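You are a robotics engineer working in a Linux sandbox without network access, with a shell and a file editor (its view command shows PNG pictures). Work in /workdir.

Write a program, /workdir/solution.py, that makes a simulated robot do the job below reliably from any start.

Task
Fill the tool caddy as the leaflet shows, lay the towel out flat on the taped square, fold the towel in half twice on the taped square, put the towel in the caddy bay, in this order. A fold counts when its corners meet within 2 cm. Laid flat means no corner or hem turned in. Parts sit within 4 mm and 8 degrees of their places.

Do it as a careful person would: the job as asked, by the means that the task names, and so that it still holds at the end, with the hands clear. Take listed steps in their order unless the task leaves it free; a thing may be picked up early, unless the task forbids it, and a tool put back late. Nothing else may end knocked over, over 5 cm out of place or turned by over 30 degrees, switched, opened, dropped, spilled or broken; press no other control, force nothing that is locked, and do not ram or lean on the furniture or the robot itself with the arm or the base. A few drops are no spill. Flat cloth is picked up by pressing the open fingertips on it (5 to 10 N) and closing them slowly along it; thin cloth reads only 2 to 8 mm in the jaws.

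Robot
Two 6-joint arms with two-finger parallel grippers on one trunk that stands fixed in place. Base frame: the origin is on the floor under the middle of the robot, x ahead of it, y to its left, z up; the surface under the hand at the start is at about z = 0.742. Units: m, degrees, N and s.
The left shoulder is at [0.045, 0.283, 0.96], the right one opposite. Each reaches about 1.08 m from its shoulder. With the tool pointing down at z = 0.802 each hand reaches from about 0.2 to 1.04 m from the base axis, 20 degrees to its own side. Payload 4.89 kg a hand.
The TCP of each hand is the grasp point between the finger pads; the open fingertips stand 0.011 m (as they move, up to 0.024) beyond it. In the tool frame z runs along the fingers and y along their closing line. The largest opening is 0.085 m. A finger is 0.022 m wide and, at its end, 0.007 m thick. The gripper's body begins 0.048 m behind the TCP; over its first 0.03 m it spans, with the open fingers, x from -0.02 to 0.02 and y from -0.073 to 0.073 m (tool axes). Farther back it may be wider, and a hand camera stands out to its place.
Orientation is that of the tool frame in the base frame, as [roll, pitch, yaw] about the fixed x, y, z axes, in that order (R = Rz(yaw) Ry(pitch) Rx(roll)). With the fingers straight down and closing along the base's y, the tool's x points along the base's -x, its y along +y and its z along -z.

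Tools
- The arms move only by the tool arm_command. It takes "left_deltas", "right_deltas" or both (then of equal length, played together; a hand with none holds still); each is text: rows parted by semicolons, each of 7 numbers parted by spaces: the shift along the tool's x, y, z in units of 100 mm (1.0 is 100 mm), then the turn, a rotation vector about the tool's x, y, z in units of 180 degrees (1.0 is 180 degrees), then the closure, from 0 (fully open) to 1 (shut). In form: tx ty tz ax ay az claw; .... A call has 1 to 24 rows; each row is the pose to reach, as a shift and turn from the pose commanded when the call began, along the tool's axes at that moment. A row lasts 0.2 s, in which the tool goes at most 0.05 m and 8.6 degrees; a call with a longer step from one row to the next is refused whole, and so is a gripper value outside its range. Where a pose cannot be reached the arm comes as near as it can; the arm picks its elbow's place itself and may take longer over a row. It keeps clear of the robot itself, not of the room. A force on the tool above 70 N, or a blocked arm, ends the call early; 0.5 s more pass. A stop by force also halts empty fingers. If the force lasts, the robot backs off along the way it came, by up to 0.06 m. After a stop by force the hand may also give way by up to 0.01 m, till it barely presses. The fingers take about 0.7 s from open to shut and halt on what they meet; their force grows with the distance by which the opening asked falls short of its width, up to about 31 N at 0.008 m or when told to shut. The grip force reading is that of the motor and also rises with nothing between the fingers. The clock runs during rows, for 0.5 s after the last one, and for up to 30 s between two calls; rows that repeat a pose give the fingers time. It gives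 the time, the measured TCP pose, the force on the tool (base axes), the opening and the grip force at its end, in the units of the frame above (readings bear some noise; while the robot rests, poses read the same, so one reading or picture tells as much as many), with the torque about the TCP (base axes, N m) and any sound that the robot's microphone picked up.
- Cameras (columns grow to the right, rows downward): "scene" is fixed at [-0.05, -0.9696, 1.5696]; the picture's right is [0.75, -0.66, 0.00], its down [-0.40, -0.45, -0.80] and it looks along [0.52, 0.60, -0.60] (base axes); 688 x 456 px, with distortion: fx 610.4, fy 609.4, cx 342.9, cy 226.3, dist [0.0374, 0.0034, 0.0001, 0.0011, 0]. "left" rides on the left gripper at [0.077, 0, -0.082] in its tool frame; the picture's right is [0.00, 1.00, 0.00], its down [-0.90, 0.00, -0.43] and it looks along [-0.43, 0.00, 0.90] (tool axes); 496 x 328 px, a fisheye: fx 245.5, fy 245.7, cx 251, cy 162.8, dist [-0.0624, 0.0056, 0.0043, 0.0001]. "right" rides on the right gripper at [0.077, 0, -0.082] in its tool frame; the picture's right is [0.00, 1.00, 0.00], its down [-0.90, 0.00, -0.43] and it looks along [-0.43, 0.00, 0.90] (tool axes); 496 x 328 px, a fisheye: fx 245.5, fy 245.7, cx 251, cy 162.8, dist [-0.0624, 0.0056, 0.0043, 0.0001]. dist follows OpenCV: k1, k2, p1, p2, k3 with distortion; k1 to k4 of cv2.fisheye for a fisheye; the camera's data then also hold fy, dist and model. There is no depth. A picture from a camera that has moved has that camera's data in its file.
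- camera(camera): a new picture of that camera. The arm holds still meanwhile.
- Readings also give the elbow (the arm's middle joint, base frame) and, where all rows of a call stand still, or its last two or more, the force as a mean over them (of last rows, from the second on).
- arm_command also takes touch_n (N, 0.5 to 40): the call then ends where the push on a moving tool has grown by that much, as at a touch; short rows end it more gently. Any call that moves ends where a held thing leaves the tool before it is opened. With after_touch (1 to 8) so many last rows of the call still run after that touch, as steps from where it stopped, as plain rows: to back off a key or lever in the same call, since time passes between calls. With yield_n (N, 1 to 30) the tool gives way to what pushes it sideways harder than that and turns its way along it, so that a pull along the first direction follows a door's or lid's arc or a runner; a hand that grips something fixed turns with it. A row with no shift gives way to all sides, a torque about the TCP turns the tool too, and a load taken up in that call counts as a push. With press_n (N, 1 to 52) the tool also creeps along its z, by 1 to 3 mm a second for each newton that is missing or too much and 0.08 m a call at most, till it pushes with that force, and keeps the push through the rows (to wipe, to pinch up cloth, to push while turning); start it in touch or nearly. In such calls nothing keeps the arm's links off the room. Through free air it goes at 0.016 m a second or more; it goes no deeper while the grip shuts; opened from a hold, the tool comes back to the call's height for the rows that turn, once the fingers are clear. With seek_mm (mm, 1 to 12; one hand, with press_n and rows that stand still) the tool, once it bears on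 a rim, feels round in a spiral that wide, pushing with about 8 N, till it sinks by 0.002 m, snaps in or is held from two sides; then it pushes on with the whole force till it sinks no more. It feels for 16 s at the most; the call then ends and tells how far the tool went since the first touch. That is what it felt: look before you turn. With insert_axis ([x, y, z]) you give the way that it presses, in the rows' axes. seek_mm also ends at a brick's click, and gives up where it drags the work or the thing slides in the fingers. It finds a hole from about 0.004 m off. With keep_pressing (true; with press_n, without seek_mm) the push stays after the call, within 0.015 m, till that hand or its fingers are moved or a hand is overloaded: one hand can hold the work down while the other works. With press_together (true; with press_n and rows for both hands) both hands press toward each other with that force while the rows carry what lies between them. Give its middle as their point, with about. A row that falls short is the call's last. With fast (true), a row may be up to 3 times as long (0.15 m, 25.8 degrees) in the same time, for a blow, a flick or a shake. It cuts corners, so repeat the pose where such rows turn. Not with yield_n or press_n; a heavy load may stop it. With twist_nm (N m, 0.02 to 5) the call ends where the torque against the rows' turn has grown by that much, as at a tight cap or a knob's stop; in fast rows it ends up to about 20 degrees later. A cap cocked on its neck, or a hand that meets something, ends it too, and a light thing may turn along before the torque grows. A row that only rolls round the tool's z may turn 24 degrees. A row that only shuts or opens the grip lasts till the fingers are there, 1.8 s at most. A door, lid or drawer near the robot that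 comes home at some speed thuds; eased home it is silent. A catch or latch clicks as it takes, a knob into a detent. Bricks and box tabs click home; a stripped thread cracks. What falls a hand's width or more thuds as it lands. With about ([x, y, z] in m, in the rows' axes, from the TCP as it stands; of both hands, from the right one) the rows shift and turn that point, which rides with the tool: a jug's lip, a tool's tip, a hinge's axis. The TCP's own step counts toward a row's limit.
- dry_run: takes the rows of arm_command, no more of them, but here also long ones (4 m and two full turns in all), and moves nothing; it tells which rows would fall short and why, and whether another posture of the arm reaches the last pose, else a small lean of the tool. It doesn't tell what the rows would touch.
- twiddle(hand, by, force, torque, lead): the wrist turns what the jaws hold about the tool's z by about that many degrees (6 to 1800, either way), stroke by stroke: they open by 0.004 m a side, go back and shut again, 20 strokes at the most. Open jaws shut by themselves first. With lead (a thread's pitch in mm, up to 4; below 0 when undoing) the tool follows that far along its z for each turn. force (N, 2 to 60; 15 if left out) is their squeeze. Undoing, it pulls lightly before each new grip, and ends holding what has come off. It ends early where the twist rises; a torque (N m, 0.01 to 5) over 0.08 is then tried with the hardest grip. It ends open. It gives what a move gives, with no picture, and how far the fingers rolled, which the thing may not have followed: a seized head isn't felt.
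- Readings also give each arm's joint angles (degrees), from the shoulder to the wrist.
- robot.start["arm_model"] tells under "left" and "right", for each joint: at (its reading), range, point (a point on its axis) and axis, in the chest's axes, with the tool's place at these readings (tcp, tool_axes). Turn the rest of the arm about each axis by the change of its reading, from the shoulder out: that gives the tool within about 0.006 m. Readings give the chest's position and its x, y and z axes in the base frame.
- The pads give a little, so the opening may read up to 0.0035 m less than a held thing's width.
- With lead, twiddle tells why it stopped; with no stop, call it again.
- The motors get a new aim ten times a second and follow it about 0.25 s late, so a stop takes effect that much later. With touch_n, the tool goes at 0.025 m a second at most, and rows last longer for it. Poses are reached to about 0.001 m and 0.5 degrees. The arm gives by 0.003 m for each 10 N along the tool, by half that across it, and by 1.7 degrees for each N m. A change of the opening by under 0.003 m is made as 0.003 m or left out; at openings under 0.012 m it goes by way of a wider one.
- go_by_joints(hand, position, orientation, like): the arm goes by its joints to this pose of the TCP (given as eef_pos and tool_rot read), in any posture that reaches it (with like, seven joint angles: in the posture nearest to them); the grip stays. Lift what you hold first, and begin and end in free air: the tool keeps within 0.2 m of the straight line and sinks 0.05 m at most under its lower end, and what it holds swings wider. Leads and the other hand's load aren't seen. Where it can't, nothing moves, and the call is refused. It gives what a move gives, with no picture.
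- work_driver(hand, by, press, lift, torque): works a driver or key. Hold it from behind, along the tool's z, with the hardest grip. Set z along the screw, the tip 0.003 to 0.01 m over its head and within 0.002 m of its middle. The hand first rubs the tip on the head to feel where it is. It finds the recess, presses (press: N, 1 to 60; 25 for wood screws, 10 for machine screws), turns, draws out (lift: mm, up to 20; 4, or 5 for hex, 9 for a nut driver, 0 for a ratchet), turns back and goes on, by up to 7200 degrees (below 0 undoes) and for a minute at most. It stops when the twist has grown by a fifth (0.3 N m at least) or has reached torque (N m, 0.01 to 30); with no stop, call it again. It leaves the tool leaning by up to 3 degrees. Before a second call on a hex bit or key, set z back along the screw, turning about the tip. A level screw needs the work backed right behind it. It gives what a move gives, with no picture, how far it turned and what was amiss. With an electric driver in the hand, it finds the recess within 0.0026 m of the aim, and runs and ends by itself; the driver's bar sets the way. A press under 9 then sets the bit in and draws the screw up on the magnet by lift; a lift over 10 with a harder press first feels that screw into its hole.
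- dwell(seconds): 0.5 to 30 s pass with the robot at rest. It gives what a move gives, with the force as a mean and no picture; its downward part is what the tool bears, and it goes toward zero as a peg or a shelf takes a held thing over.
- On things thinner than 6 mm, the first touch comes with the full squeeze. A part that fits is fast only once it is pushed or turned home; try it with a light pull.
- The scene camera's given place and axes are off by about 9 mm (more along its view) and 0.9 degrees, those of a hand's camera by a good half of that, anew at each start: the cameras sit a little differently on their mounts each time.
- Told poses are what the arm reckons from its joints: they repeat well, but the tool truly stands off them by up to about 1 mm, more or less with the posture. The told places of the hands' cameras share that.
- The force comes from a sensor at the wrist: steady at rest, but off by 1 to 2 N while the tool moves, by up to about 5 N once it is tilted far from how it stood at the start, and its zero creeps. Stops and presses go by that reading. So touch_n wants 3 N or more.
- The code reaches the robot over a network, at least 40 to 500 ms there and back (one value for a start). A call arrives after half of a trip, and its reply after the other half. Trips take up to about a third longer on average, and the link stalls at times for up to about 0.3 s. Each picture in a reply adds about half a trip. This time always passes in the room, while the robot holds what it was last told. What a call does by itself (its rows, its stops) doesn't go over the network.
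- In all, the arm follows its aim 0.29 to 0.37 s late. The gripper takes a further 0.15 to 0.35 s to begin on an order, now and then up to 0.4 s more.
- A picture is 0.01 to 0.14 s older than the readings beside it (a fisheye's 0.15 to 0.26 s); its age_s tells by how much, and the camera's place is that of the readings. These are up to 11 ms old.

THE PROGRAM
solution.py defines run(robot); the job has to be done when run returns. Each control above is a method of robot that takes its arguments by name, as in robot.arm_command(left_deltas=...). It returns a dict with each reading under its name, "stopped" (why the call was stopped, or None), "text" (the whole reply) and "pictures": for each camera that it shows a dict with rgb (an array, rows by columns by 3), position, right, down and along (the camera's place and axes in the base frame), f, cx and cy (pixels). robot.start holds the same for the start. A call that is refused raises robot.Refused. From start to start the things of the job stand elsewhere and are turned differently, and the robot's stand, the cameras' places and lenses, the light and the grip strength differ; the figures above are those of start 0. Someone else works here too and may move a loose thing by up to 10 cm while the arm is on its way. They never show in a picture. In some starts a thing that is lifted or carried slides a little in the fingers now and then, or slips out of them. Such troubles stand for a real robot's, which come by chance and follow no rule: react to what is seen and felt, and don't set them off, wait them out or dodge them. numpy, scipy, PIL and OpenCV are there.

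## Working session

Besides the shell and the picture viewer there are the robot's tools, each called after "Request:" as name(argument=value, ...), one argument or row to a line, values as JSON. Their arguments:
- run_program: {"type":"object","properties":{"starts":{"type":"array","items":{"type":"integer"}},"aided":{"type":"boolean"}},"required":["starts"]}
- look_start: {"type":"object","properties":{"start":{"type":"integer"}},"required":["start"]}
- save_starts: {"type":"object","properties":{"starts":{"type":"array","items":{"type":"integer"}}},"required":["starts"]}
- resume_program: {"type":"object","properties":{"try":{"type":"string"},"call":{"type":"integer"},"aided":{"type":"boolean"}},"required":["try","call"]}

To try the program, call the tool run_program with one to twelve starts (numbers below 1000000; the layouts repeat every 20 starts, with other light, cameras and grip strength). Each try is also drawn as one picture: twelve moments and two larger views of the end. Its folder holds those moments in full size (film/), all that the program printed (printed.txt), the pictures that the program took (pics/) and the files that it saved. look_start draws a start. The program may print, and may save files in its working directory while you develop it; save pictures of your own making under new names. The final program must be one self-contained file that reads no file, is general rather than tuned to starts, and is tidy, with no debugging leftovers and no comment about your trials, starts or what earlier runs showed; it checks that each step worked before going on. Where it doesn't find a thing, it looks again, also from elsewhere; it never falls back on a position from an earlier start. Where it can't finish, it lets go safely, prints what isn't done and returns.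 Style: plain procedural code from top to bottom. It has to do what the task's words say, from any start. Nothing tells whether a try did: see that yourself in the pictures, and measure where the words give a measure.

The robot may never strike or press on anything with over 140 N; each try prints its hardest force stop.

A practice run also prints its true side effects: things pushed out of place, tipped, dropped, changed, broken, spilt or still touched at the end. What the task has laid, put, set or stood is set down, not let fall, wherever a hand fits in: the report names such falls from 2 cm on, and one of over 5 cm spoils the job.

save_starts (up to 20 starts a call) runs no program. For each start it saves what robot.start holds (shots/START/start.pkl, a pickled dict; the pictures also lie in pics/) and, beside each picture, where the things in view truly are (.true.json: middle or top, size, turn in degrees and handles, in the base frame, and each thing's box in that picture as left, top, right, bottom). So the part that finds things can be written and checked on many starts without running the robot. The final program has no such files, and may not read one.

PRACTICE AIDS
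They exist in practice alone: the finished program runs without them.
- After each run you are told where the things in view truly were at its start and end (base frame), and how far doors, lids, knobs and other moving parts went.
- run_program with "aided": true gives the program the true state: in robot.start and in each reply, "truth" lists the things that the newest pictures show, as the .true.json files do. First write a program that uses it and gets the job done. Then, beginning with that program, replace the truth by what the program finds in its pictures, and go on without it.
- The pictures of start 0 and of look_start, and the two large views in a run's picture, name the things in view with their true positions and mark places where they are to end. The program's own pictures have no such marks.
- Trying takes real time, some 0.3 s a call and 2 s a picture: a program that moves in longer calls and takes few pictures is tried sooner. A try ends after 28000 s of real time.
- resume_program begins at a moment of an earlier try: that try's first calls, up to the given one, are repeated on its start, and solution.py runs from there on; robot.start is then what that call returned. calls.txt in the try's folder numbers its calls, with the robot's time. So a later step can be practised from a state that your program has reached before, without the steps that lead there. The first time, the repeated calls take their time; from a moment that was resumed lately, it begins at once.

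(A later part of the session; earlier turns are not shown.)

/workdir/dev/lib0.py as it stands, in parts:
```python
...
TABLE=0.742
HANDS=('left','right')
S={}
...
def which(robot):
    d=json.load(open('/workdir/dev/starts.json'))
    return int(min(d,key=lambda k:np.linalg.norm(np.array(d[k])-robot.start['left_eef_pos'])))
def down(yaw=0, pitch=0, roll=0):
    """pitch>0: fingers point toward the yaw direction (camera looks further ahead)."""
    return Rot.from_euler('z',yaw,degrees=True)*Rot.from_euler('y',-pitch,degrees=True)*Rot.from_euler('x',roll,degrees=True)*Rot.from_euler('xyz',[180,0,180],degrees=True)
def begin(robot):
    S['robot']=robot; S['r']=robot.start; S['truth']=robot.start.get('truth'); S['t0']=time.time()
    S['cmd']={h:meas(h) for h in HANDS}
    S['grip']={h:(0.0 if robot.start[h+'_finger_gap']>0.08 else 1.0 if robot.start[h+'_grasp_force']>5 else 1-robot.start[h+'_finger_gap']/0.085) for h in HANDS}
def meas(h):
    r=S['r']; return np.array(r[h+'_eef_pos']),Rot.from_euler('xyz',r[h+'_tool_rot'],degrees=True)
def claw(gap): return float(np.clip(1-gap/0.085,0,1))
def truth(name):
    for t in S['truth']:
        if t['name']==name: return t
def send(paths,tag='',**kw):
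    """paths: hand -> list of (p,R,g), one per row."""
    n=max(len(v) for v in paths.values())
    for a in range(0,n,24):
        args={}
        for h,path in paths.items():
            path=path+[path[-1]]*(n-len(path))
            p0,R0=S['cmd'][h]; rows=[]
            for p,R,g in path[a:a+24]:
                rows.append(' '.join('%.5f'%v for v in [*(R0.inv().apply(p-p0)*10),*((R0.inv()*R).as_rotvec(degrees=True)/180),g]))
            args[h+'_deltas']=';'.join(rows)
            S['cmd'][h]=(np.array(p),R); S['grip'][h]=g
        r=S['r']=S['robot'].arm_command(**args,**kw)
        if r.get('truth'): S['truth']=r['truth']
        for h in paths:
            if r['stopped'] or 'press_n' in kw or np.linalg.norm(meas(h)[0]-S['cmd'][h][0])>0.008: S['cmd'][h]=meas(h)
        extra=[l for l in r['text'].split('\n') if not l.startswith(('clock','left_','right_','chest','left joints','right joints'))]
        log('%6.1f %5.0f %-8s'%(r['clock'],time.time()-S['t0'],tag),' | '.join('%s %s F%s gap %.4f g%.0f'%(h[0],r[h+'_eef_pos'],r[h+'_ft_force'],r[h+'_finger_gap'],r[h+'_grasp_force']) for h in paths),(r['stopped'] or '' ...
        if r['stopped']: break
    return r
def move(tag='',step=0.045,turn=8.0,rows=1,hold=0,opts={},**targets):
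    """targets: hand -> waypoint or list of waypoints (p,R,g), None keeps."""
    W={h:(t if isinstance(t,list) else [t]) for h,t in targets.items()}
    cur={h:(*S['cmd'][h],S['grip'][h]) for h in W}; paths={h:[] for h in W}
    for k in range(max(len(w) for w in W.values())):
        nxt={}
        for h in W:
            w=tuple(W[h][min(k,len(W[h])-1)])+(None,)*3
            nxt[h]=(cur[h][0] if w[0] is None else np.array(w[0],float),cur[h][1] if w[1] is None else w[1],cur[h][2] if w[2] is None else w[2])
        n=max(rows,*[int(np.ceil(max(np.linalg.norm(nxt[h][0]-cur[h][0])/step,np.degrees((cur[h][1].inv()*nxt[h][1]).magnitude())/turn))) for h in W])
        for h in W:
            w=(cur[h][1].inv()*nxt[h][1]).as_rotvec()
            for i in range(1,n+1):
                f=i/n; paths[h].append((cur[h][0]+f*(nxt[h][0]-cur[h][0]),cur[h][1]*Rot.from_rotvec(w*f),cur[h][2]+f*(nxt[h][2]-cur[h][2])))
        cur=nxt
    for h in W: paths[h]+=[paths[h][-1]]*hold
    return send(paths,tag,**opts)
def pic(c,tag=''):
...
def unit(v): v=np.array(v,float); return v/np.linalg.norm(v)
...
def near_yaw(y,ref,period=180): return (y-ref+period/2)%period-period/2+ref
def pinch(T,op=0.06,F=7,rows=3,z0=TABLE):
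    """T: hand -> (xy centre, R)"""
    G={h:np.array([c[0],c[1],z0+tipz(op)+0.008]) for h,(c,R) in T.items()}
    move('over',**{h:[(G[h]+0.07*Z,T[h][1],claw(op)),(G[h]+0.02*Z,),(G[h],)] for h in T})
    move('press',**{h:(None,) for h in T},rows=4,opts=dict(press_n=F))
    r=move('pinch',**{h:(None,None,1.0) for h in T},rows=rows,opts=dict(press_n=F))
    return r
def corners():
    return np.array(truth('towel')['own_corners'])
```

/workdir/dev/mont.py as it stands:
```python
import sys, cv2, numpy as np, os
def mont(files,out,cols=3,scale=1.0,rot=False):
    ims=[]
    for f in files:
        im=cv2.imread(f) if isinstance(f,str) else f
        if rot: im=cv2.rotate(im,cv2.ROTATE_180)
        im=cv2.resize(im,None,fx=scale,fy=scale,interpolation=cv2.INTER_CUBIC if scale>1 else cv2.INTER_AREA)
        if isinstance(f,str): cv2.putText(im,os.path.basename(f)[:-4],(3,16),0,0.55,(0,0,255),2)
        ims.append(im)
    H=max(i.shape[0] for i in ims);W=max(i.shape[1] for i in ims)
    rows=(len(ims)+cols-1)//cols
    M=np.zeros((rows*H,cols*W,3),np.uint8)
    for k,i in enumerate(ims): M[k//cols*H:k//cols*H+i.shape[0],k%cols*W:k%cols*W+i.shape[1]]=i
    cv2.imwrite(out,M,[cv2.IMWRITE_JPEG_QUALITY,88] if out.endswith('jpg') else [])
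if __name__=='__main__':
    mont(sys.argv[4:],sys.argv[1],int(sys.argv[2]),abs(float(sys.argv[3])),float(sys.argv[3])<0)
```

Request:
run_program(
  starts=[0,1,2,5,10,15],
  aided=true,
)

```text
start 0: the program crashed; ended at 25 s after 16 calls; force stops 0; side effects: none; picture: runs/005_start0/film.png
truly, at the start (base frame, m): tool caddy middle [0.571, -0.225, 0.756], turned -93.0 degrees; agate mortar middle [0.483, -0.424, 0.761], turned -94.0 degrees; brass sieve middle [0.556, -0.428, 0.76], turned -94.0 degrees; agate pestle middle [0.613, -0.432, 0.783], turned -94.0 degrees; powder brush middle [0.664, -0.436, 0.797], turned -94.0 degrees; micro spatula middle [0.715, -0.439, 0.802], turned -94.0 degrees; towel middle [0.616, 0.095, 0.76], its own corners [[0.59, 0.02, 0.743], [0.549, 0.111, 0.743], [0.603, 0.226, 0.743], [0.725, 0.074, 0.743]], 30% lying open; taped square top [0.65, 0.16, 0.742], turned -90.0 degrees; caddy bay top [0.534, -0.223, 0.746], turned -93.0 degrees; grinding kit leaflet middle [0.891, -0.361, 0.875], turned -95.0 degrees; white drying tray middle [0.595, -0.431, 0.754], turned -94.0 degrees
truly, at the end (base frame, m): tool caddy middle [0.571, -0.225, 0.756], turned -93.0 degrees; agate mortar middle [0.483, -0.424, 0.761], turned -94.0 degrees; brass sieve middle [0.556, -0.428, 0.76], turned -94.0 degrees; agate pestle middle [0.613, -0.432, 0.783], turned -94.0 degrees; powder brush middle [0.664, -0.436, 0.797], turned -94.0 degrees; micro spatula middle [0.715, -0.439, 0.802], turned -94.0 degrees; towel middle [0.583, 0.187, 0.752], its own corners [[0.609, 0.037, 0.743], [0.53, 0.111, 0.743], [0.516, 0.337, 0.746], [0.737, 0.302, 0.744]], 54% lying open; taped square top [0.65, 0.16,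 0.742], turned -90.0 degrees; caddy bay top [0.534, -0.223, 0.746], turned -93.0 degrees
edge 0.22376326776305352 [-0.98769039  0.15642155  0.        ]
gaps 0.0 0.0 0.19870674372048885
Traceback (most recent call last):
  File "solution.py", line 28, in run
    move('lift',left=[(a+0.2*Z,),(m+Y*0.1,down(45))],right=[(b+0.2*Z,),(m-Y*0.1,down(-45))],step=0.04,hold=3)
    ~~~~^^^^^^^^^^^^^^^^^^^^^^^^^^^^^^^^^^^^^^^^^^^^^^^^^^^^^^^^^^^^^^^^^^^^^^^^^^^^^^^^^^^^^^^^^^^^^^^^^^^^^
  File "/workdir/dev/lib0.py", line 61, in move
    return send(paths,tag,**opts)
  File "/workdir/dev/lib0.py", line 37, in send
    r=S['r']=S['robot'].arm_command(**args,**kw)
             ~~~~~~~~~~~~~~~~~~~~~~^^^^^^^^^^^^^
Refused: row 1 steps farther than a row can; nothing moved

start 1: the program crashed; ended at 41 s after 22 calls; force stops 0; side effects: none; picture: runs/005_start1/film.png
truly, at the start (base frame, m): tool caddy middle [0.624, -0.077, 0.756], turned -93.0 degrees; agate mortar middle [0.478, -0.285, 0.761], turned -90.0 degrees; brass sieve middle [0.551, -0.286, 0.76], turned -90.0 degrees; agate pestle middle [0.609, -0.286, 0.783], turned -90.0 degrees; powder brush middle [0.66, -0.286, 0.797], turned -90.0 degrees; micro spatula middle [0.711, -0.286, 0.802], turned -90.0 degrees; towel middle [0.535, 0.241, 0.759], its own corners [[0.491, 0.153, 0.743], [0.51, 0.292, 0.751], [0.501, 0.405, 0.743], [0.678, 0.206, 0.743]], 36% lying open; taped square top [0.65, 0.31, 0.742], turned -90.0 degrees; caddy bay top [0.588, -0.075, 0.746], turned -93.0 degrees; white drying tray middle [0.591, -0.286, 0.754], turned -90.0 degrees; grinding kit leaflet middle [0.919, -0.189, 0.875], turned -88.0 degrees
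truly, at the end (base frame, m): tool caddy middle [0.624, -0.077, 0.756], turned -93.0 degrees; agate mortar middle [0.478, -0.285, 0.761], turned -90.0 degrees; brass sieve middle [0.551, -0.286, 0.76], turned -90.0 degrees; agate pestle middle [0.609, -0.286, 0.783], turned -90.0 degrees; powder brush middle [0.66, -0.286, 0.797], turned -90.0 degrees; micro spatula middle [0.711, -0.286, 0.802], turned -90.0 degrees; towel middle [0.533, 0.309, 0.754], its own corners [[0.496, 0.163, 0.743], [0.422, 0.302, 0.746], [0.521, 0.513, 0.743], [0.714, 0.306, 0.743]], 54% lying open; taped square top [0.65, 0.31, 0.742], turned -90.0 degrees; caddy bay top [0.588, -0.075, 0.746], turned -93.0 degrees
edge 0.2830159006133754 [-0.68194048  0.73140767  0.        ]
gaps 0.0 0.0 0.2849021235442094
0.21 [-0.3, -0.6, -0.3] [0.5, -0.5, -0.8] 0.0 0.0
0.22 [-0.8, -0.9, 0.0] [0.0, -0.3, -0.5] 0.0 0.0
Traceback (most recent call last):
  File "solution.py", line 35, in run
    move('lay',left=[(p+Y*w/2,) for p in path],right=[(p-Y*w/2,) for p in path],step=0.03)
    ~~~~^^^^^^^^^^^^^^^^^^^^^^^^^^^^^^^^^^^^^^^^^^^^^^^^^^^^^^^^^^^^^^^^^^^^^^^^^^^^^^^^^^
  File "/workdir/dev/lib0.py", line 61, in move
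    return send(paths,tag,**opts)
  File "/workdir/dev/lib0.py", line 37, in send
    r=S['r']=S['robot'].arm_command(**args,**kw)
             ~~~~~~~~~~~~~~~~~~~~~~^^^^^^^^^^^^^
Refused: row 1 steps farther than a row can; nothing moved

start 2: the program crashed; ended at 40 s after 16 calls; force stops 0; side effects: gk towel is still touched; picture: runs/005_start2/film.png
truly, at the start (base frame, m): tool caddy middle [0.447, -0.068, 0.756], turned -161.0 degrees; agate mortar middle [0.327, -0.325, 0.761], turned -90.0 degrees; brass sieve middle [0.4, -0.325, 0.76], turned -90.0 degrees; agate pestle middle [0.458, -0.325, 0.783], turned -90.0 degrees; powder brush middle [0.509, -0.325, 0.797], turned -90.0 degrees; micro spatula middle [0.56, -0.325, 0.802], turned -90.0 degrees; towel middle [0.399, 0.183, 0.759], its own corners [[0.331, 0.112, 0.743], [0.33, 0.198, 0.762], [0.422, 0.341, 0.743], [0.489, 0.111, 0.764]], 33% lying open; taped square top [0.5, 0.26, 0.742], turned -90.0 degrees; caddy bay top [0.435, -0.034, 0.746], turned -161.0 degrees; grinding kit leaflet middle [0.755, -0.2, 0.875], turned -98.0 degrees; white drying tray middle [0.44, -0.325, 0.754], turned -90.0 degrees
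truly, at the end (base frame, m): tool caddy middle [0.447, -0.068, 0.756], turned -161.0 degrees; agate mortar middle [0.327, -0.325, 0.761], turned -90.0 degrees; brass sieve middle [0.4, -0.325, 0.76], turned -90.0 degrees; agate pestle middle [0.458, -0.325, 0.783], turned -90.0 degrees; powder brush middle [0.509, -0.325, 0.797], turned -90.0 degrees; micro spatula middle [0.56, -0.325, 0.802], turned -90.0 degrees; towel middle [0.585, 0.301, 0.967], its own corners [[0.542, 0.162, 0.806], [0.528, 0.419, 0.806], [0.574, 0.396, 1.129], [0.585, 0.199, 1.115]], 16% lying open; taped square top [0.5, 0.26, 0.742], turned -90.0 degrees; caddy bay top [0.435, -0.034, 0.746], turned -161.0 degrees
edge 0.26417039955301586 [-0.66624142  0.74573613 -0.        ]
gaps 0.0026 0.0029 0.24284950072009617
Traceback (most recent call last):
  File "solution.py", line 28, in run
    move('lift',left=[(a+0.2*Z,),(m+Y*0.1,down(45))],right=[(b+0.2*Z,),(m-Y*0.1,down(-45))],step=0.04,hold=3)
    ~~~~^^^^^^^^^^^^^^^^^^^^^^^^^^^^^^^^^^^^^^^^^^^^^^^^^^^^^^^^^^^^^^^^^^^^^^^^^^^^^^^^^^^^^^^^^^^^^^^^^^^^^
  File "/workdir/dev/lib0.py", line 61, in move
    return send(paths,tag,**opts)
  File "/workdir/dev/lib0.py", line 37, in send
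    r=S['r']=S['robot'].arm_command(**args,**kw)
             ~~~~~~~~~~~~~~~~~~~~~~^^^^^^^^^^^^^
Refused: row 1 steps farther than a row can; nothing moved

start 5: the program crashed; ended at 31 s after 16 calls; force stops 0; side effects: none; picture: runs/005_start5/film.png
truly, at the start (base frame, m): tool caddy middle [0.594, -0.176, 0.756], turned -94.0 degrees; agate mortar middle [0.485, -0.382, 0.761], turned -92.0 degrees; brass sieve middle [0.558, -0.384, 0.76], turned -92.0 degrees; agate pestle middle [0.616, -0.386, 0.783], turned -92.0 degrees; powder brush middle [0.667, -0.387, 0.797], turned -92.0 degrees; micro spatula middle [0.718, -0.389, 0.802], turned -92.0 degrees; towel middle [0.582, 0.112, 0.759], its own corners [[0.569, 0.026, 0.743], [0.506, 0.14, 0.769], [0.523, 0.265, 0.743], [0.676, 0.093, 0.743]], 33% lying open; taped square top [0.65, 0.21, 0.742], turned -90.0 degrees; caddy bay top [0.557, -0.173, 0.746], turned -94.0 degrees; grinding kit leaflet middle [0.918, -0.289, 0.875], turned -76.0 degrees; white drying tray middle [0.598, -0.385, 0.754], turned -92.0 degrees
truly, at the end (base frame, m): tool caddy middle [0.594, -0.176, 0.756], turned -94.0 degrees; agate mortar middle [0.485, -0.382, 0.761], turned -92.0 degrees; brass sieve middle [0.558, -0.384, 0.76], turned -92.0 degrees; agate pestle middle [0.616, -0.386, 0.783], turned -92.0 degrees; powder brush middle [0.667, -0.387, 0.797], turned -92.0 degrees; micro spatula middle [0.718, -0.389, 0.802], turned -92.0 degrees; towel middle [0.567, 0.206, 0.751], its own corners [[0.567, 0.047, 0.743], [0.451, 0.147, 0.745], [0.515, 0.406, 0.743], [0.75, 0.254, 0.743]], 60% lying open; taped square top [0.65, 0.21, 0.742], turned -90.0 degrees; caddy bay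 top [0.557, -0.173, 0.746], turned -94.0 degrees
edge 0.2798731855680355 [-0.83966601  0.54310312  0.        ]
gaps 0.0 0.0 0.26384864979756856
Traceback (most recent call last):
  File "solution.py", line 28, in run
    move('lift',left=[(a+0.2*Z,),(m+Y*0.1,down(45))],right=[(b+0.2*Z,),(m-Y*0.1,down(-45))],step=0.04,hold=3)
    ~~~~^^^^^^^^^^^^^^^^^^^^^^^^^^^^^^^^^^^^^^^^^^^^^^^^^^^^^^^^^^^^^^^^^^^^^^^^^^^^^^^^^^^^^^^^^^^^^^^^^^^^^
  File "/workdir/dev/lib0.py", line 61, in move
    return send(paths,tag,**opts)
  File "/workdir/dev/lib0.py", line 37, in send
    r=S['r']=S['robot'].arm_command(**args,**kw)
             ~~~~~~~~~~~~~~~~~~~~~~^^^^^^^^^^^^^
Refused: row 1 steps farther than a row can; nothing moved

start 10: the program crashed; ended at 30 s after 16 calls; force stops 0; side effects: none; picture: runs/005_start10/film.png
truly, at the start (base frame, m): tool caddy middle [0.629, -0.278, 0.756], turned -94.0 degrees; agate mortar middle [0.527, -0.475, 0.761], turned -90.0 degrees; brass sieve middle [0.6, -0.475, 0.76], turned -90.0 degrees; agate pestle middle [0.658, -0.475, 0.783], turned -90.0 degrees; powder brush middle [0.709, -0.475, 0.797], turned -90.0 degrees; micro spatula middle [0.76, -0.475, 0.802], turned -90.0 degrees; towel middle [0.677, 0.07, 0.758], its own corners [[0.62, 0.022, 0.743], [0.6, 0.106, 0.754], [0.714, 0.229, 0.743], [0.776, -0.017, 0.743]], 36% lying open; taped square top [0.7, 0.11, 0.742], turned -90.0 degrees; caddy bay top [0.593, -0.275, 0.746], turned -94.0 degrees; white drying tray middle [0.64, -0.475, 0.754], turned -90.0 degrees; grinding kit leaflet middle [0.972, -0.339, 0.875], turned -87.0 degrees
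truly, at the end (base frame, m): tool caddy middle [0.629, -0.278, 0.756], turned -94.0 degrees; agate mortar middle [0.527, -0.475, 0.761], turned -90.0 degrees; brass sieve middle [0.6, -0.475, 0.76], turned -90.0 degrees; agate pestle middle [0.658, -0.475, 0.783], turned -90.0 degrees; powder brush middle [0.709, -0.475, 0.797], turned -90.0 degrees; micro spatula middle [0.76, -0.475, 0.802], turned -90.0 degrees; towel middle [0.644, 0.137, 0.754], its own corners [[0.638, 0.051, 0.744], [0.567, 0.087, 0.758], [0.567, 0.301, 0.743], [0.82, 0.173, 0.744]], 47% lying open; taped square top [0.7, 0.11, 0.742], turned -90.0 degrees; caddy bay top [0.593, -0.275, 0.746], turned -94.0 degrees
edge 0.2835383571935198 [-0.89230105  0.45144085 -0.        ]
gaps 0.0 0.0 0.26321039113226513
Traceback (most recent call last):
  File "solution.py", line 28, in run
    move('lift',left=[(a+0.2*Z,),(m+Y*0.1,down(45))],right=[(b+0.2*Z,),(m-Y*0.1,down(-45))],step=0.04,hold=3)
    ~~~~^^^^^^^^^^^^^^^^^^^^^^^^^^^^^^^^^^^^^^^^^^^^^^^^^^^^^^^^^^^^^^^^^^^^^^^^^^^^^^^^^^^^^^^^^^^^^^^^^^^^^
  File "/workdir/dev/lib0.py", line 61, in move
    return send(paths,tag,**opts)
  File "/workdir/dev/lib0.py", line 37, in send
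    r=S['r']=S['robot'].arm_command(**args,**kw)
             ~~~~~~~~~~~~~~~~~~~~~~^^^^^^^^^^^^^
Refused: row 1 steps farther than a row can; nothing moved

start 15: the program crashed; ended at 33 s after 16 calls; force stops 0; side effects: none; picture: runs/005_start15/film.png
truly, at the start (base frame, m): tool caddy middle [0.485, -0.073, 0.756], turned -90.0 degrees; agate mortar middle [0.38, -0.28, 0.761], turned -85.0 degrees; brass sieve middle [0.452, -0.273, 0.76], turned -85.0 degrees; agate pestle middle [0.51, -0.268, 0.783], turned -85.0 degrees; powder brush middle [0.561, -0.263, 0.797], turned -85.0 degrees; micro spatula middle [0.612, -0.259, 0.802], turned -85.0 degrees; towel middle [0.524, 0.289, 0.759], its own corners [[0.472, 0.219, 0.743], [0.515, 0.357, 0.744], [0.541, 0.442, 0.743], [0.606, 0.214, 0.743]], 30% lying open; taped square top [0.55, 0.31, 0.742], turned -90.0 degrees; caddy bay top [0.448, -0.073, 0.746], turned -90.0 degrees; grinding kit leaflet middle [0.797, -0.072, 0.875], turned -83.0 degrees; white drying tray middle [0.492, -0.269, 0.754], turned -85.0 degrees
truly, at the end (base frame, m): tool caddy middle [0.485, -0.073, 0.756], turned -90.0 degrees; agate mortar middle [0.38, -0.28, 0.761], turned -85.0 degrees; brass sieve middle [0.452, -0.273, 0.76], turned -85.0 degrees; agate pestle middle [0.51, -0.268, 0.783], turned -85.0 degrees; powder brush middle [0.561, -0.263, 0.797], turned -85.0 degrees; micro spatula middle [0.612, -0.259, 0.802], turned -85.0 degrees; towel middle [0.502, 0.347, 0.757], its own corners [[0.472, 0.217, 0.743], [0.457, 0.388, 0.743], [0.417, 0.496, 0.743], [0.63, 0.344, 0.743]], 37% lying open; taped square top [0.55, 0.31, 0.742], turned -90.0 degrees; caddy bay top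 [0.448, -0.073, 0.746], turned -90.0 degrees; grinding kit leaflet middle [0.797, -0.072, 0.875], turned -83.0 degrees
edge 0.2616734606336684 [-0.8139916   0.58087664  0.        ]
gaps 0.0 0.0 0.2461510308733238
Traceback (most recent call last):
  File "solution.py", line 28, in run
    move('lift',left=[(a+0.2*Z,),(m+Y*0.1,down(45))],right=[(b+0.2*Z,),(m-Y*0.1,down(-45))],step=0.04,hold=3)
    ~~~~^^^^^^^^^^^^^^^^^^^^^^^^^^^^^^^^^^^^^^^^^^^^^^^^^^^^^^^^^^^^^^^^^^^^^^^^^^^^^^^^^^^^^^^^^^^^^^^^^^^^^
  File "/workdir/dev/lib0.py", line 61, in move
    return send(paths,tag,**opts)
  File "/workdir/dev/lib0.py", line 37, in send
    r=S['r']=S['robot'].arm_command(**args,**kw)
             ~~~~~~~~~~~~~~~~~~~~~~^^^^^^^^^^^^^
Refused: row 1 steps farther than a row can; nothing moved
```

```bash
cd /workdir; for s in 0 2; do grep -v "pic " runs/005_start$s/log.txt | cut -c1-330; done; F=""; for s in 0 1 2 5 10 15; do F="$F $(ls runs/005_start$s/pics/*left.png | sed -n 3p)"; done; python3 dev/mont.py v/a.jpg 3 -1.2 $F
```

```text
   2.1     3 park     r [0.5498, -0.1393, 1.0198] F[0.7, -0.2, -0.9] gap 0.0853 g0  
   4.1     6 over     l [0.6072, 0.2118, 0.7693] F[0.2, 0.3, 0.7] gap 0.0599 g0  
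   5.6     9 press    l [0.6074, 0.2114, 0.7615] F[-0.7, 0.2, 4.9] gap 0.0605 g1  
   8.6    22 pinch    l [0.6078, 0.2117, 0.7673] F[1.6, -0.1, 7.4] gap 0.0108 g31  
  11.1    33 drag     l [0.5292, 0.3292, 0.799] F[0.1, 0.0, 0.1] gap 0.0108 g31  
  12.2    40 down     l [0.5287, 0.33, 0.7693] F[-0.1, -0.2, 0.4] gap 0.0108 g31  
  13.7    44 open     l [0.5287, 0.3301, 0.7693] F[-0.1, 0.1, 0.3] gap 0.0397 g0  
  15.6    48 up       l [0.5302, 0.3309, 0.9988] F[0.9, 0.5, 0.4] gap 0.0397 g0  
  19.8    54 over     l [0.5249, 0.3255, 0.8573] F[-0.2, 0.2, 0.4] gap 0.0575 g0 | r [0.7005, 0.2329, 0.8646] F[0.8, 0.4, -0.5] gap 0.0624 g0  ['right hand out of reach, approached as far as the arm can: row 14 (row 14: joint 3 at its end (1 is at the shoulder); short by 0.007 m and 2.0 degrees']
  21.4    56 press    l [0.5242, 0.3254, 0.8474] F[0.2, 0.1, 0.6] gap 0.0608 g0 | r [0.7004, 0.2326, 0.8519] F[0.6, -0.1, 0.1] gap 0.0591 g0  
  24.1    60 pinch    l [0.5246, 0.3254, 0.8428] F[0.0, -0.2, 0.9] gap 0.0000 g25 | r [0.7002, 0.2324, 0.8427] F[0.9, 0.4, -0.6] gap 0.0000 g23  
  25.2    62 lift     l [0.524, 0.3251, 0.9232] F[-0.2, 0.3, -0.1] gap 0.0000 g25 | r [0.6986, 0.2322, 0.882] F[0.1, 0.1, 0.1] gap 0.0000 g22  ['right hand out of reach, approached as far as the arm can: row 2 (row 2: joint 3 at its end (1 is at the shoulder); short by 0.04 m and 0.0 degrees)']
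   2.2     3 park     r [0.3998, -0.04, 1.0203] F[0.2, -0.4, 0.2] gap 0.0851 g0  
   5.0     7 over     l [0.4228, 0.3255, 0.7692] F[-0.2, 0.5, 0.7] gap 0.0595 g0  
   6.5    10 press    l [0.423, 0.3255, 0.7622] F[-0.2, 0.3, 1.7] gap 0.0602 g0  
  14.0    40 pinch    l [0.4234, 0.3259, 0.7671] F[-2.5, -0.2, 13.2] gap 0.0026 g17  
  16.4    50 drag     l [0.3793, 0.4292, 0.8014] F[0.0, -0.3, 0.2] gap 0.0026 g16  
  17.9    58 down     l [0.3796, 0.4299, 0.7712] F[0.4, 0.3, 0.3] gap 0.0026 g16  
  19.4    61 open     l [0.3796, 0.4293, 0.7715] F[-0.1, 0.7, -0.1] gap 0.0403 g0  
  21.3    64 up       l [0.3795, 0.4291, 1.0013] F[0.3, 0.1, -0.2] gap 0.0403 g0  
  25.7    70 over     l [0.3683, 0.4346, 0.7695] F[-0.9, 0.4, 0.2] gap 0.0605 g0 | r [0.5305, 0.254, 0.7699] F[0.5, 0.1, 0.7] gap 0.0592 g0  
  27.2    74 press    l [0.3679, 0.4351, 0.7621] F[0.1, 0.2, 2.9] gap 0.0608 g1 | r [0.5309, 0.2542, 0.7624] F[-0.1, -1.2, 7.3] gap 0.0595 g2  
  34.9   103 pinch    l [0.3678, 0.4344, 0.7679] F[0.8, 1.4, 2.1] gap 0.0026 g11 | r [0.5306, 0.2542, 0.7679] F[0.2, 1.0, 5.9] gap 0.0029 g10  
  39.7   122 lift     l [0.5727, 0.3943, 1.1544] F[-0.9, -0.1, 0.3] gap 0.0026 g11 | r [0.5871, 0.1992, 1.1392] F[-0.3, -0.4, 0.2] gap 0.0026 g10  ['right hand out of reach, approached as far as the arm can: row 20 (row 20: joint 3 at its end (1 is at the shoulder); short by 0.015 m and 8.0 degrees']
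```

View /workdir/v/a.jpg

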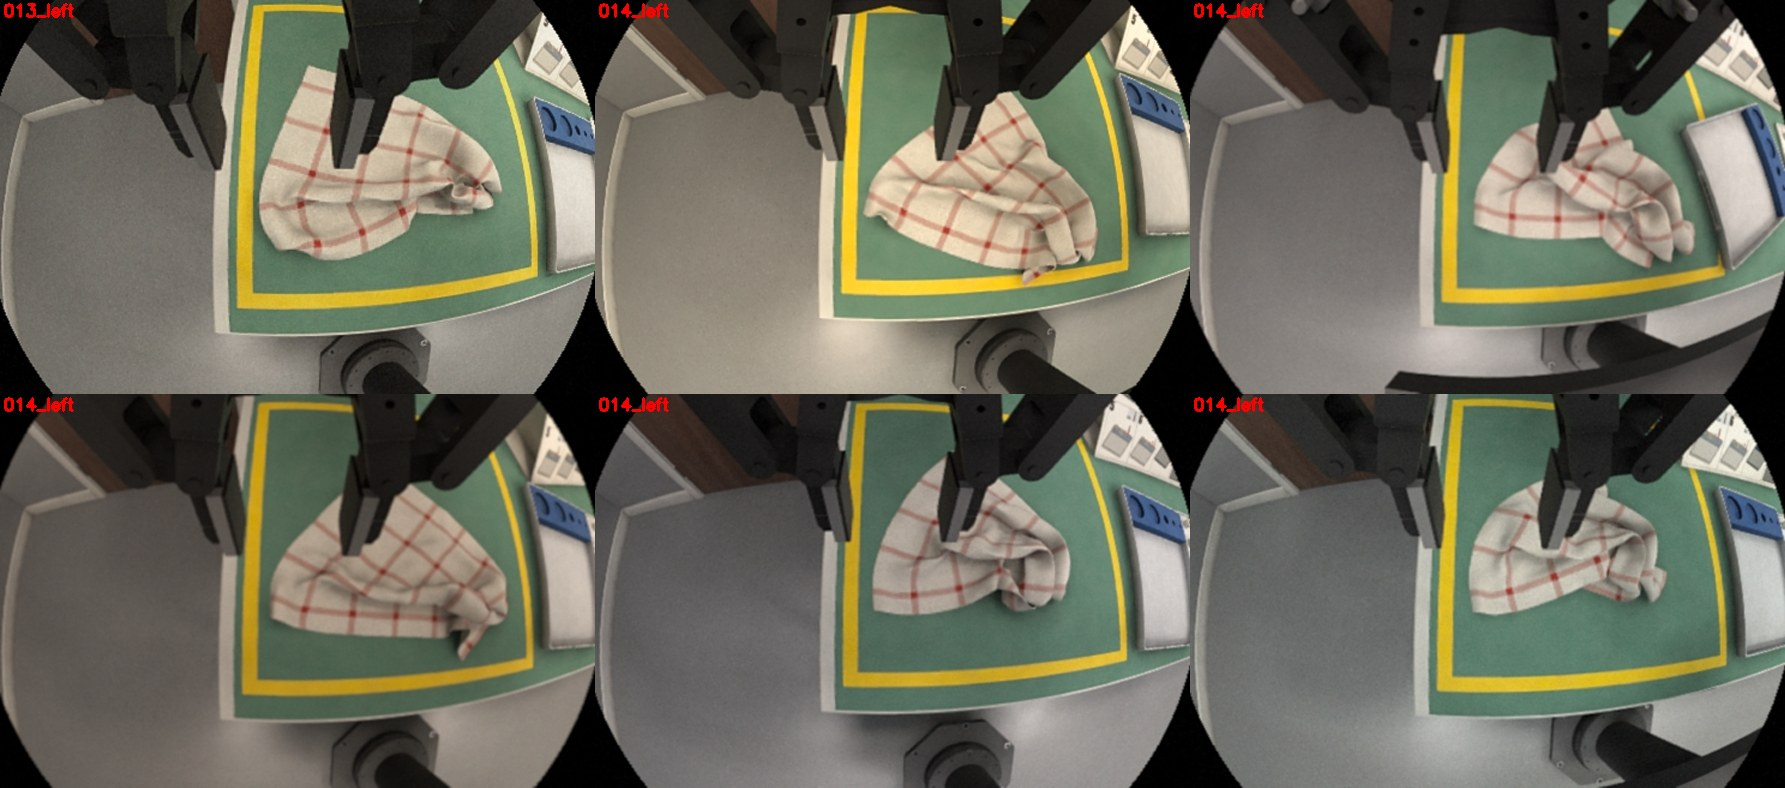

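```bash
cd /workdir
python3 - <<'EOF'
s=open('/workdir/dev/lib0.py').read()
s=s.replace("        if r['stopped']: break","        if r['stopped'] or 'out of reach' in r['text']: break")
s=s.replace("if r['stopped'] or 'press_n' in kw or","if r['stopped'] or 'press_n' in kw or 'out of reach' in r['text'] or")
s=s.replace("paths[h].append((cur[h][0]+f*(nxt[h][0]-cur[h][0]),cur[h][1]*Rot.from_rotvec(w*f),cur[h][2]+f*(nxt[h][2]-cur[h][2])))","paths[h].append((cur[h][0]+f*(nxt[h][0]-cur[h][0]),cur[h][1]*Rot.from_rotvec(w*f),cur[h][2]+f*(nxt[h][2]-cur[h][2])))")
s+='''
X=np.array([1.0,0,0]); Y=np.array([0,1.0,0])
def stretch(h,p,R):
    side=1 if h=='left' else -1
    z=R.apply(Z); w=np.array(p)-0.242*z-[0.06,0.42*side,0.96]
    az=np.arctan2(w[1],w[0])+side*np.arcsin(min(1,0.134/np.hypot(*w[:2])))
    n=np.array([-np.sin(az),np.cos(az),0]); w=w-0.1*unit(np.cross(z,n))
    return np.linalg.norm(w-n*(w@n))
def lean(h,p,R,limit=0.80):
    side=1 if h=='left' else -1
    axis=unit(np.cross(np.array(p)-[0.06,0.42*side,0],Z))
    for a in range(0,70,2):
        Q=Rot.from_rotvec(axis*a,degrees=True)*R
        if stretch(h,p,Q)<limit: break
    return Q
CAM=np.array([0.077,0,-0.082])
def cam_at(c,R): return np.array(c)-R.apply(CAM)
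def ang(u): return np.degrees(np.arctan2(u[1],u[0]))
def vec(a): return np.array([np.cos(np.radians(a)),np.sin(np.radians(a)),0])
'''
open('/workdir/dev/lib0.py','w').write(s)
import sys; sys.path.insert(0,'/workdir/dev')
from lib0 import *
print(stretch('right',[0.7005,0.2329,0.8646],down(30)),stretch('right',[0.6986, 0.2322, 0.882],down(30)), stretch('right',[0.6999, -0.3874, 1.0018],down(0)), np.sqrt(.425**2+.392**2+2*.425*.392*np.cos(np.radians(85.9))))
for z in (0.76,0.8,0.85,0.9,1.0,1.1):
    print(z,[max([r for r in np.arange(0.5,1.2,0.005) if stretch('right',[0.06+r,-0.42,z],down(0,t))<0.81]).round(3) for t in (0,15,30,45)])
EOF
cat > solution.py <<'EOF'
import sys; sys.path.insert(0,'/workdir/dev')
from lib0 import *
def run(robot):
    begin(robot); n=which(robot)
    move('view',right=([0.48,-0.25,1.15],down(0,-10)),left=([0.55,0.25,1.15],down(0,-10)))
    pic('right','overview'); pic('left','overview')
    sq=np.array(truth('taped square')['top']); cad=truth('tool caddy')
    pic('right','overview')
    sq[2]=TABLE; cad=truth('tool caddy'); tray=truth('white drying tray')
    parts={k:np.array(truth(k)['centre']) for k in ['agate mortar','brass sieve','agate pestle','powder brush','micro spatula']}
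    cy=cad['yaw']+90; blk=np.array(cad['centre'])+vec(cy)*0.115; blk[2]=0.77
    base=near_yaw(cy,0)
    lefts=[(sq+[0,0,0.5],down(0,-12)),(sq+[-0.05,0.1,0.42],down(-60,-5)),(sq+[-0.05,-0.05,0.42],down(50,-8)),(sq+[-0.15,0,0.33],down(0,8))]
    for k,(yw,pt,hh,back) in enumerate([(0,0,0.2,0.03),(-70,0,0.2,0.03),(70,0,0.2,0.03),(0,20,0.17,0.10)]):
        R=down(np.clip(base,-30,30)+yw,pt); c=blk+hh*Z-vec(np.clip(base,-30,30)+yw)*back
        move('cal',right=(cam_at(c,R),R),left=(cam_at(*lefts[k]),lefts[k][1]))
        pic('right','block%d'%k); pic('left','square%d'%k)
    ty=tray['yaw']+90
    t=truth('towel'); c=np.array(t['centre'])
    for k,(name,p) in enumerate(parts.items()):
        R=down(ty); cc=np.array([p[0],p[1],0.97])-vec(ty)*0.03
        tg={'right':(cam_at(cc,R),R)}
        if k<2: tg['left']=(cam_at(c*[1,1,0]+[0,(k-0.5)*0.08,TABLE+0.3],down(0,-8)),down(0,-8))
        move('part',**tg); pic('right','part%d'%k)
        if k<2: pic('left','heap%d'%k)
    C=corners()
    u2=vec(ang(c-C[2])+12); u3=vec(ang(c-C[3]))
    y2=near_yaw(ang(u2)-90,0); y3=near_yaw(ang(u3)-90,40)
    move('up',right=(S['cmd']['right'][0]*[1,1,0]+Z*0.98,))
    move('go',right=((C[3]+u3*0.015)*[1,1,0]+Z*0.90,down(y3)),left=((C[2]+u2*0.015)*[1,1,0]+Z*0.90,down(y2)))
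    r=pinch({'left':(C[2]+u2*0.015,down(y2)),'right':(C[3]+u3*0.015,down(y3))})
    a=S['cmd']['left'][0]; b=S['cmd']['right'][0]
    y2e=y2+near_yaw(-135-ang(u2),0,360); y3e=y3+near_yaw(135-ang(u3),0,360)
    m=np.array([sq[0]-0.15,sq[1]-0.01,TABLE+0.37])
    def both(m,w): return dict(left=(m+Y*w/2,down(y2e)),right=(m-Y*w/2,lean('right',m-Y*w/2,down(y3e))))
    def path(ms,w): return {h:[both(m,w)[h] for m in ms] for h in HANDS}
    B=both(m,0.22)
    r=move('lift',left=[(a+0.08*Z,),B['left']],right=[(b+0.08*Z,lean('right',b+0.08*Z,down(y3))),B['right']],step=0.04,hold=1)
    g=(r['left_finger_gap'],r['right_finger_gap'])
    r=move('stretch',**both(m,0.31),step=0.005,opts=dict(touch_n=3.5))
    w=np.linalg.norm(meas('left')[0]-meas('right')[0])
    print('gaps',g,'w %.3f'%w,r['left_ft_force'],r['right_ft_force'],r['left_finger_gap'],r['right_finger_gap'])
    pic('scene','hang'); pic('left','hang')
    w-=0.008
    xe=sq[0]+0.125
    move('lay',**path([m-X*0.04,m+X*0.02-Z*0.06,np.array([xe-0.03,m[1],TABLE+0.06]),np.array([xe,m[1],TABLE+0.03])],w),step=0.03)
    pic('left','laid')
    move('open',left=(None,None,claw(0.045)),right=(None,None,claw(0.045)))
    a=S['cmd']['left'][0]; b=S['cmd']['right'][0]
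    move('up',left=[(a+0.06*Z,),(cam_at(sq+[0,0,0.45],down(0,-12)),down(0,-12),0)],right=[(b+0.06*Z,lean('right',b+0.06*Z,down(y3e))),(np.array([sq[0]-0.15,sq[1]-0.4,1.0]),down(0))])
    pic('left','flat')
    C=corners(); print(np.linalg.norm(C-np.roll(C,-1,0),axis=1).round(3),truth('towel')['lies_open'],truth('towel')['top_z'])
EOF
```

```text
0.8179885784682777 0.8194729186198577 0.598171377373205 0.5984245553548508
0.76 [np.float64(0.915), np.float64(0.975), np.float64(1.025), np.float64(1.055)]
0.8 [np.float64(0.915), np.float64(0.975), np.float64(1.025), np.float64(1.06)]
0.85 [np.float64(0.905), np.float64(0.97), np.float64(1.025), np.float64(1.06)]
0.9 [np.float64(0.895), np.float64(0.965), np.float64(1.02), np.float64(1.06)]
1.0 [np.float64(0.865), np.float64(0.94), np.float64(1.0), np.float64(1.05)]
1.1 [np.float64(0.825), np.float64(0.9), np.float64(0.97), np.float64(1.025)]
```

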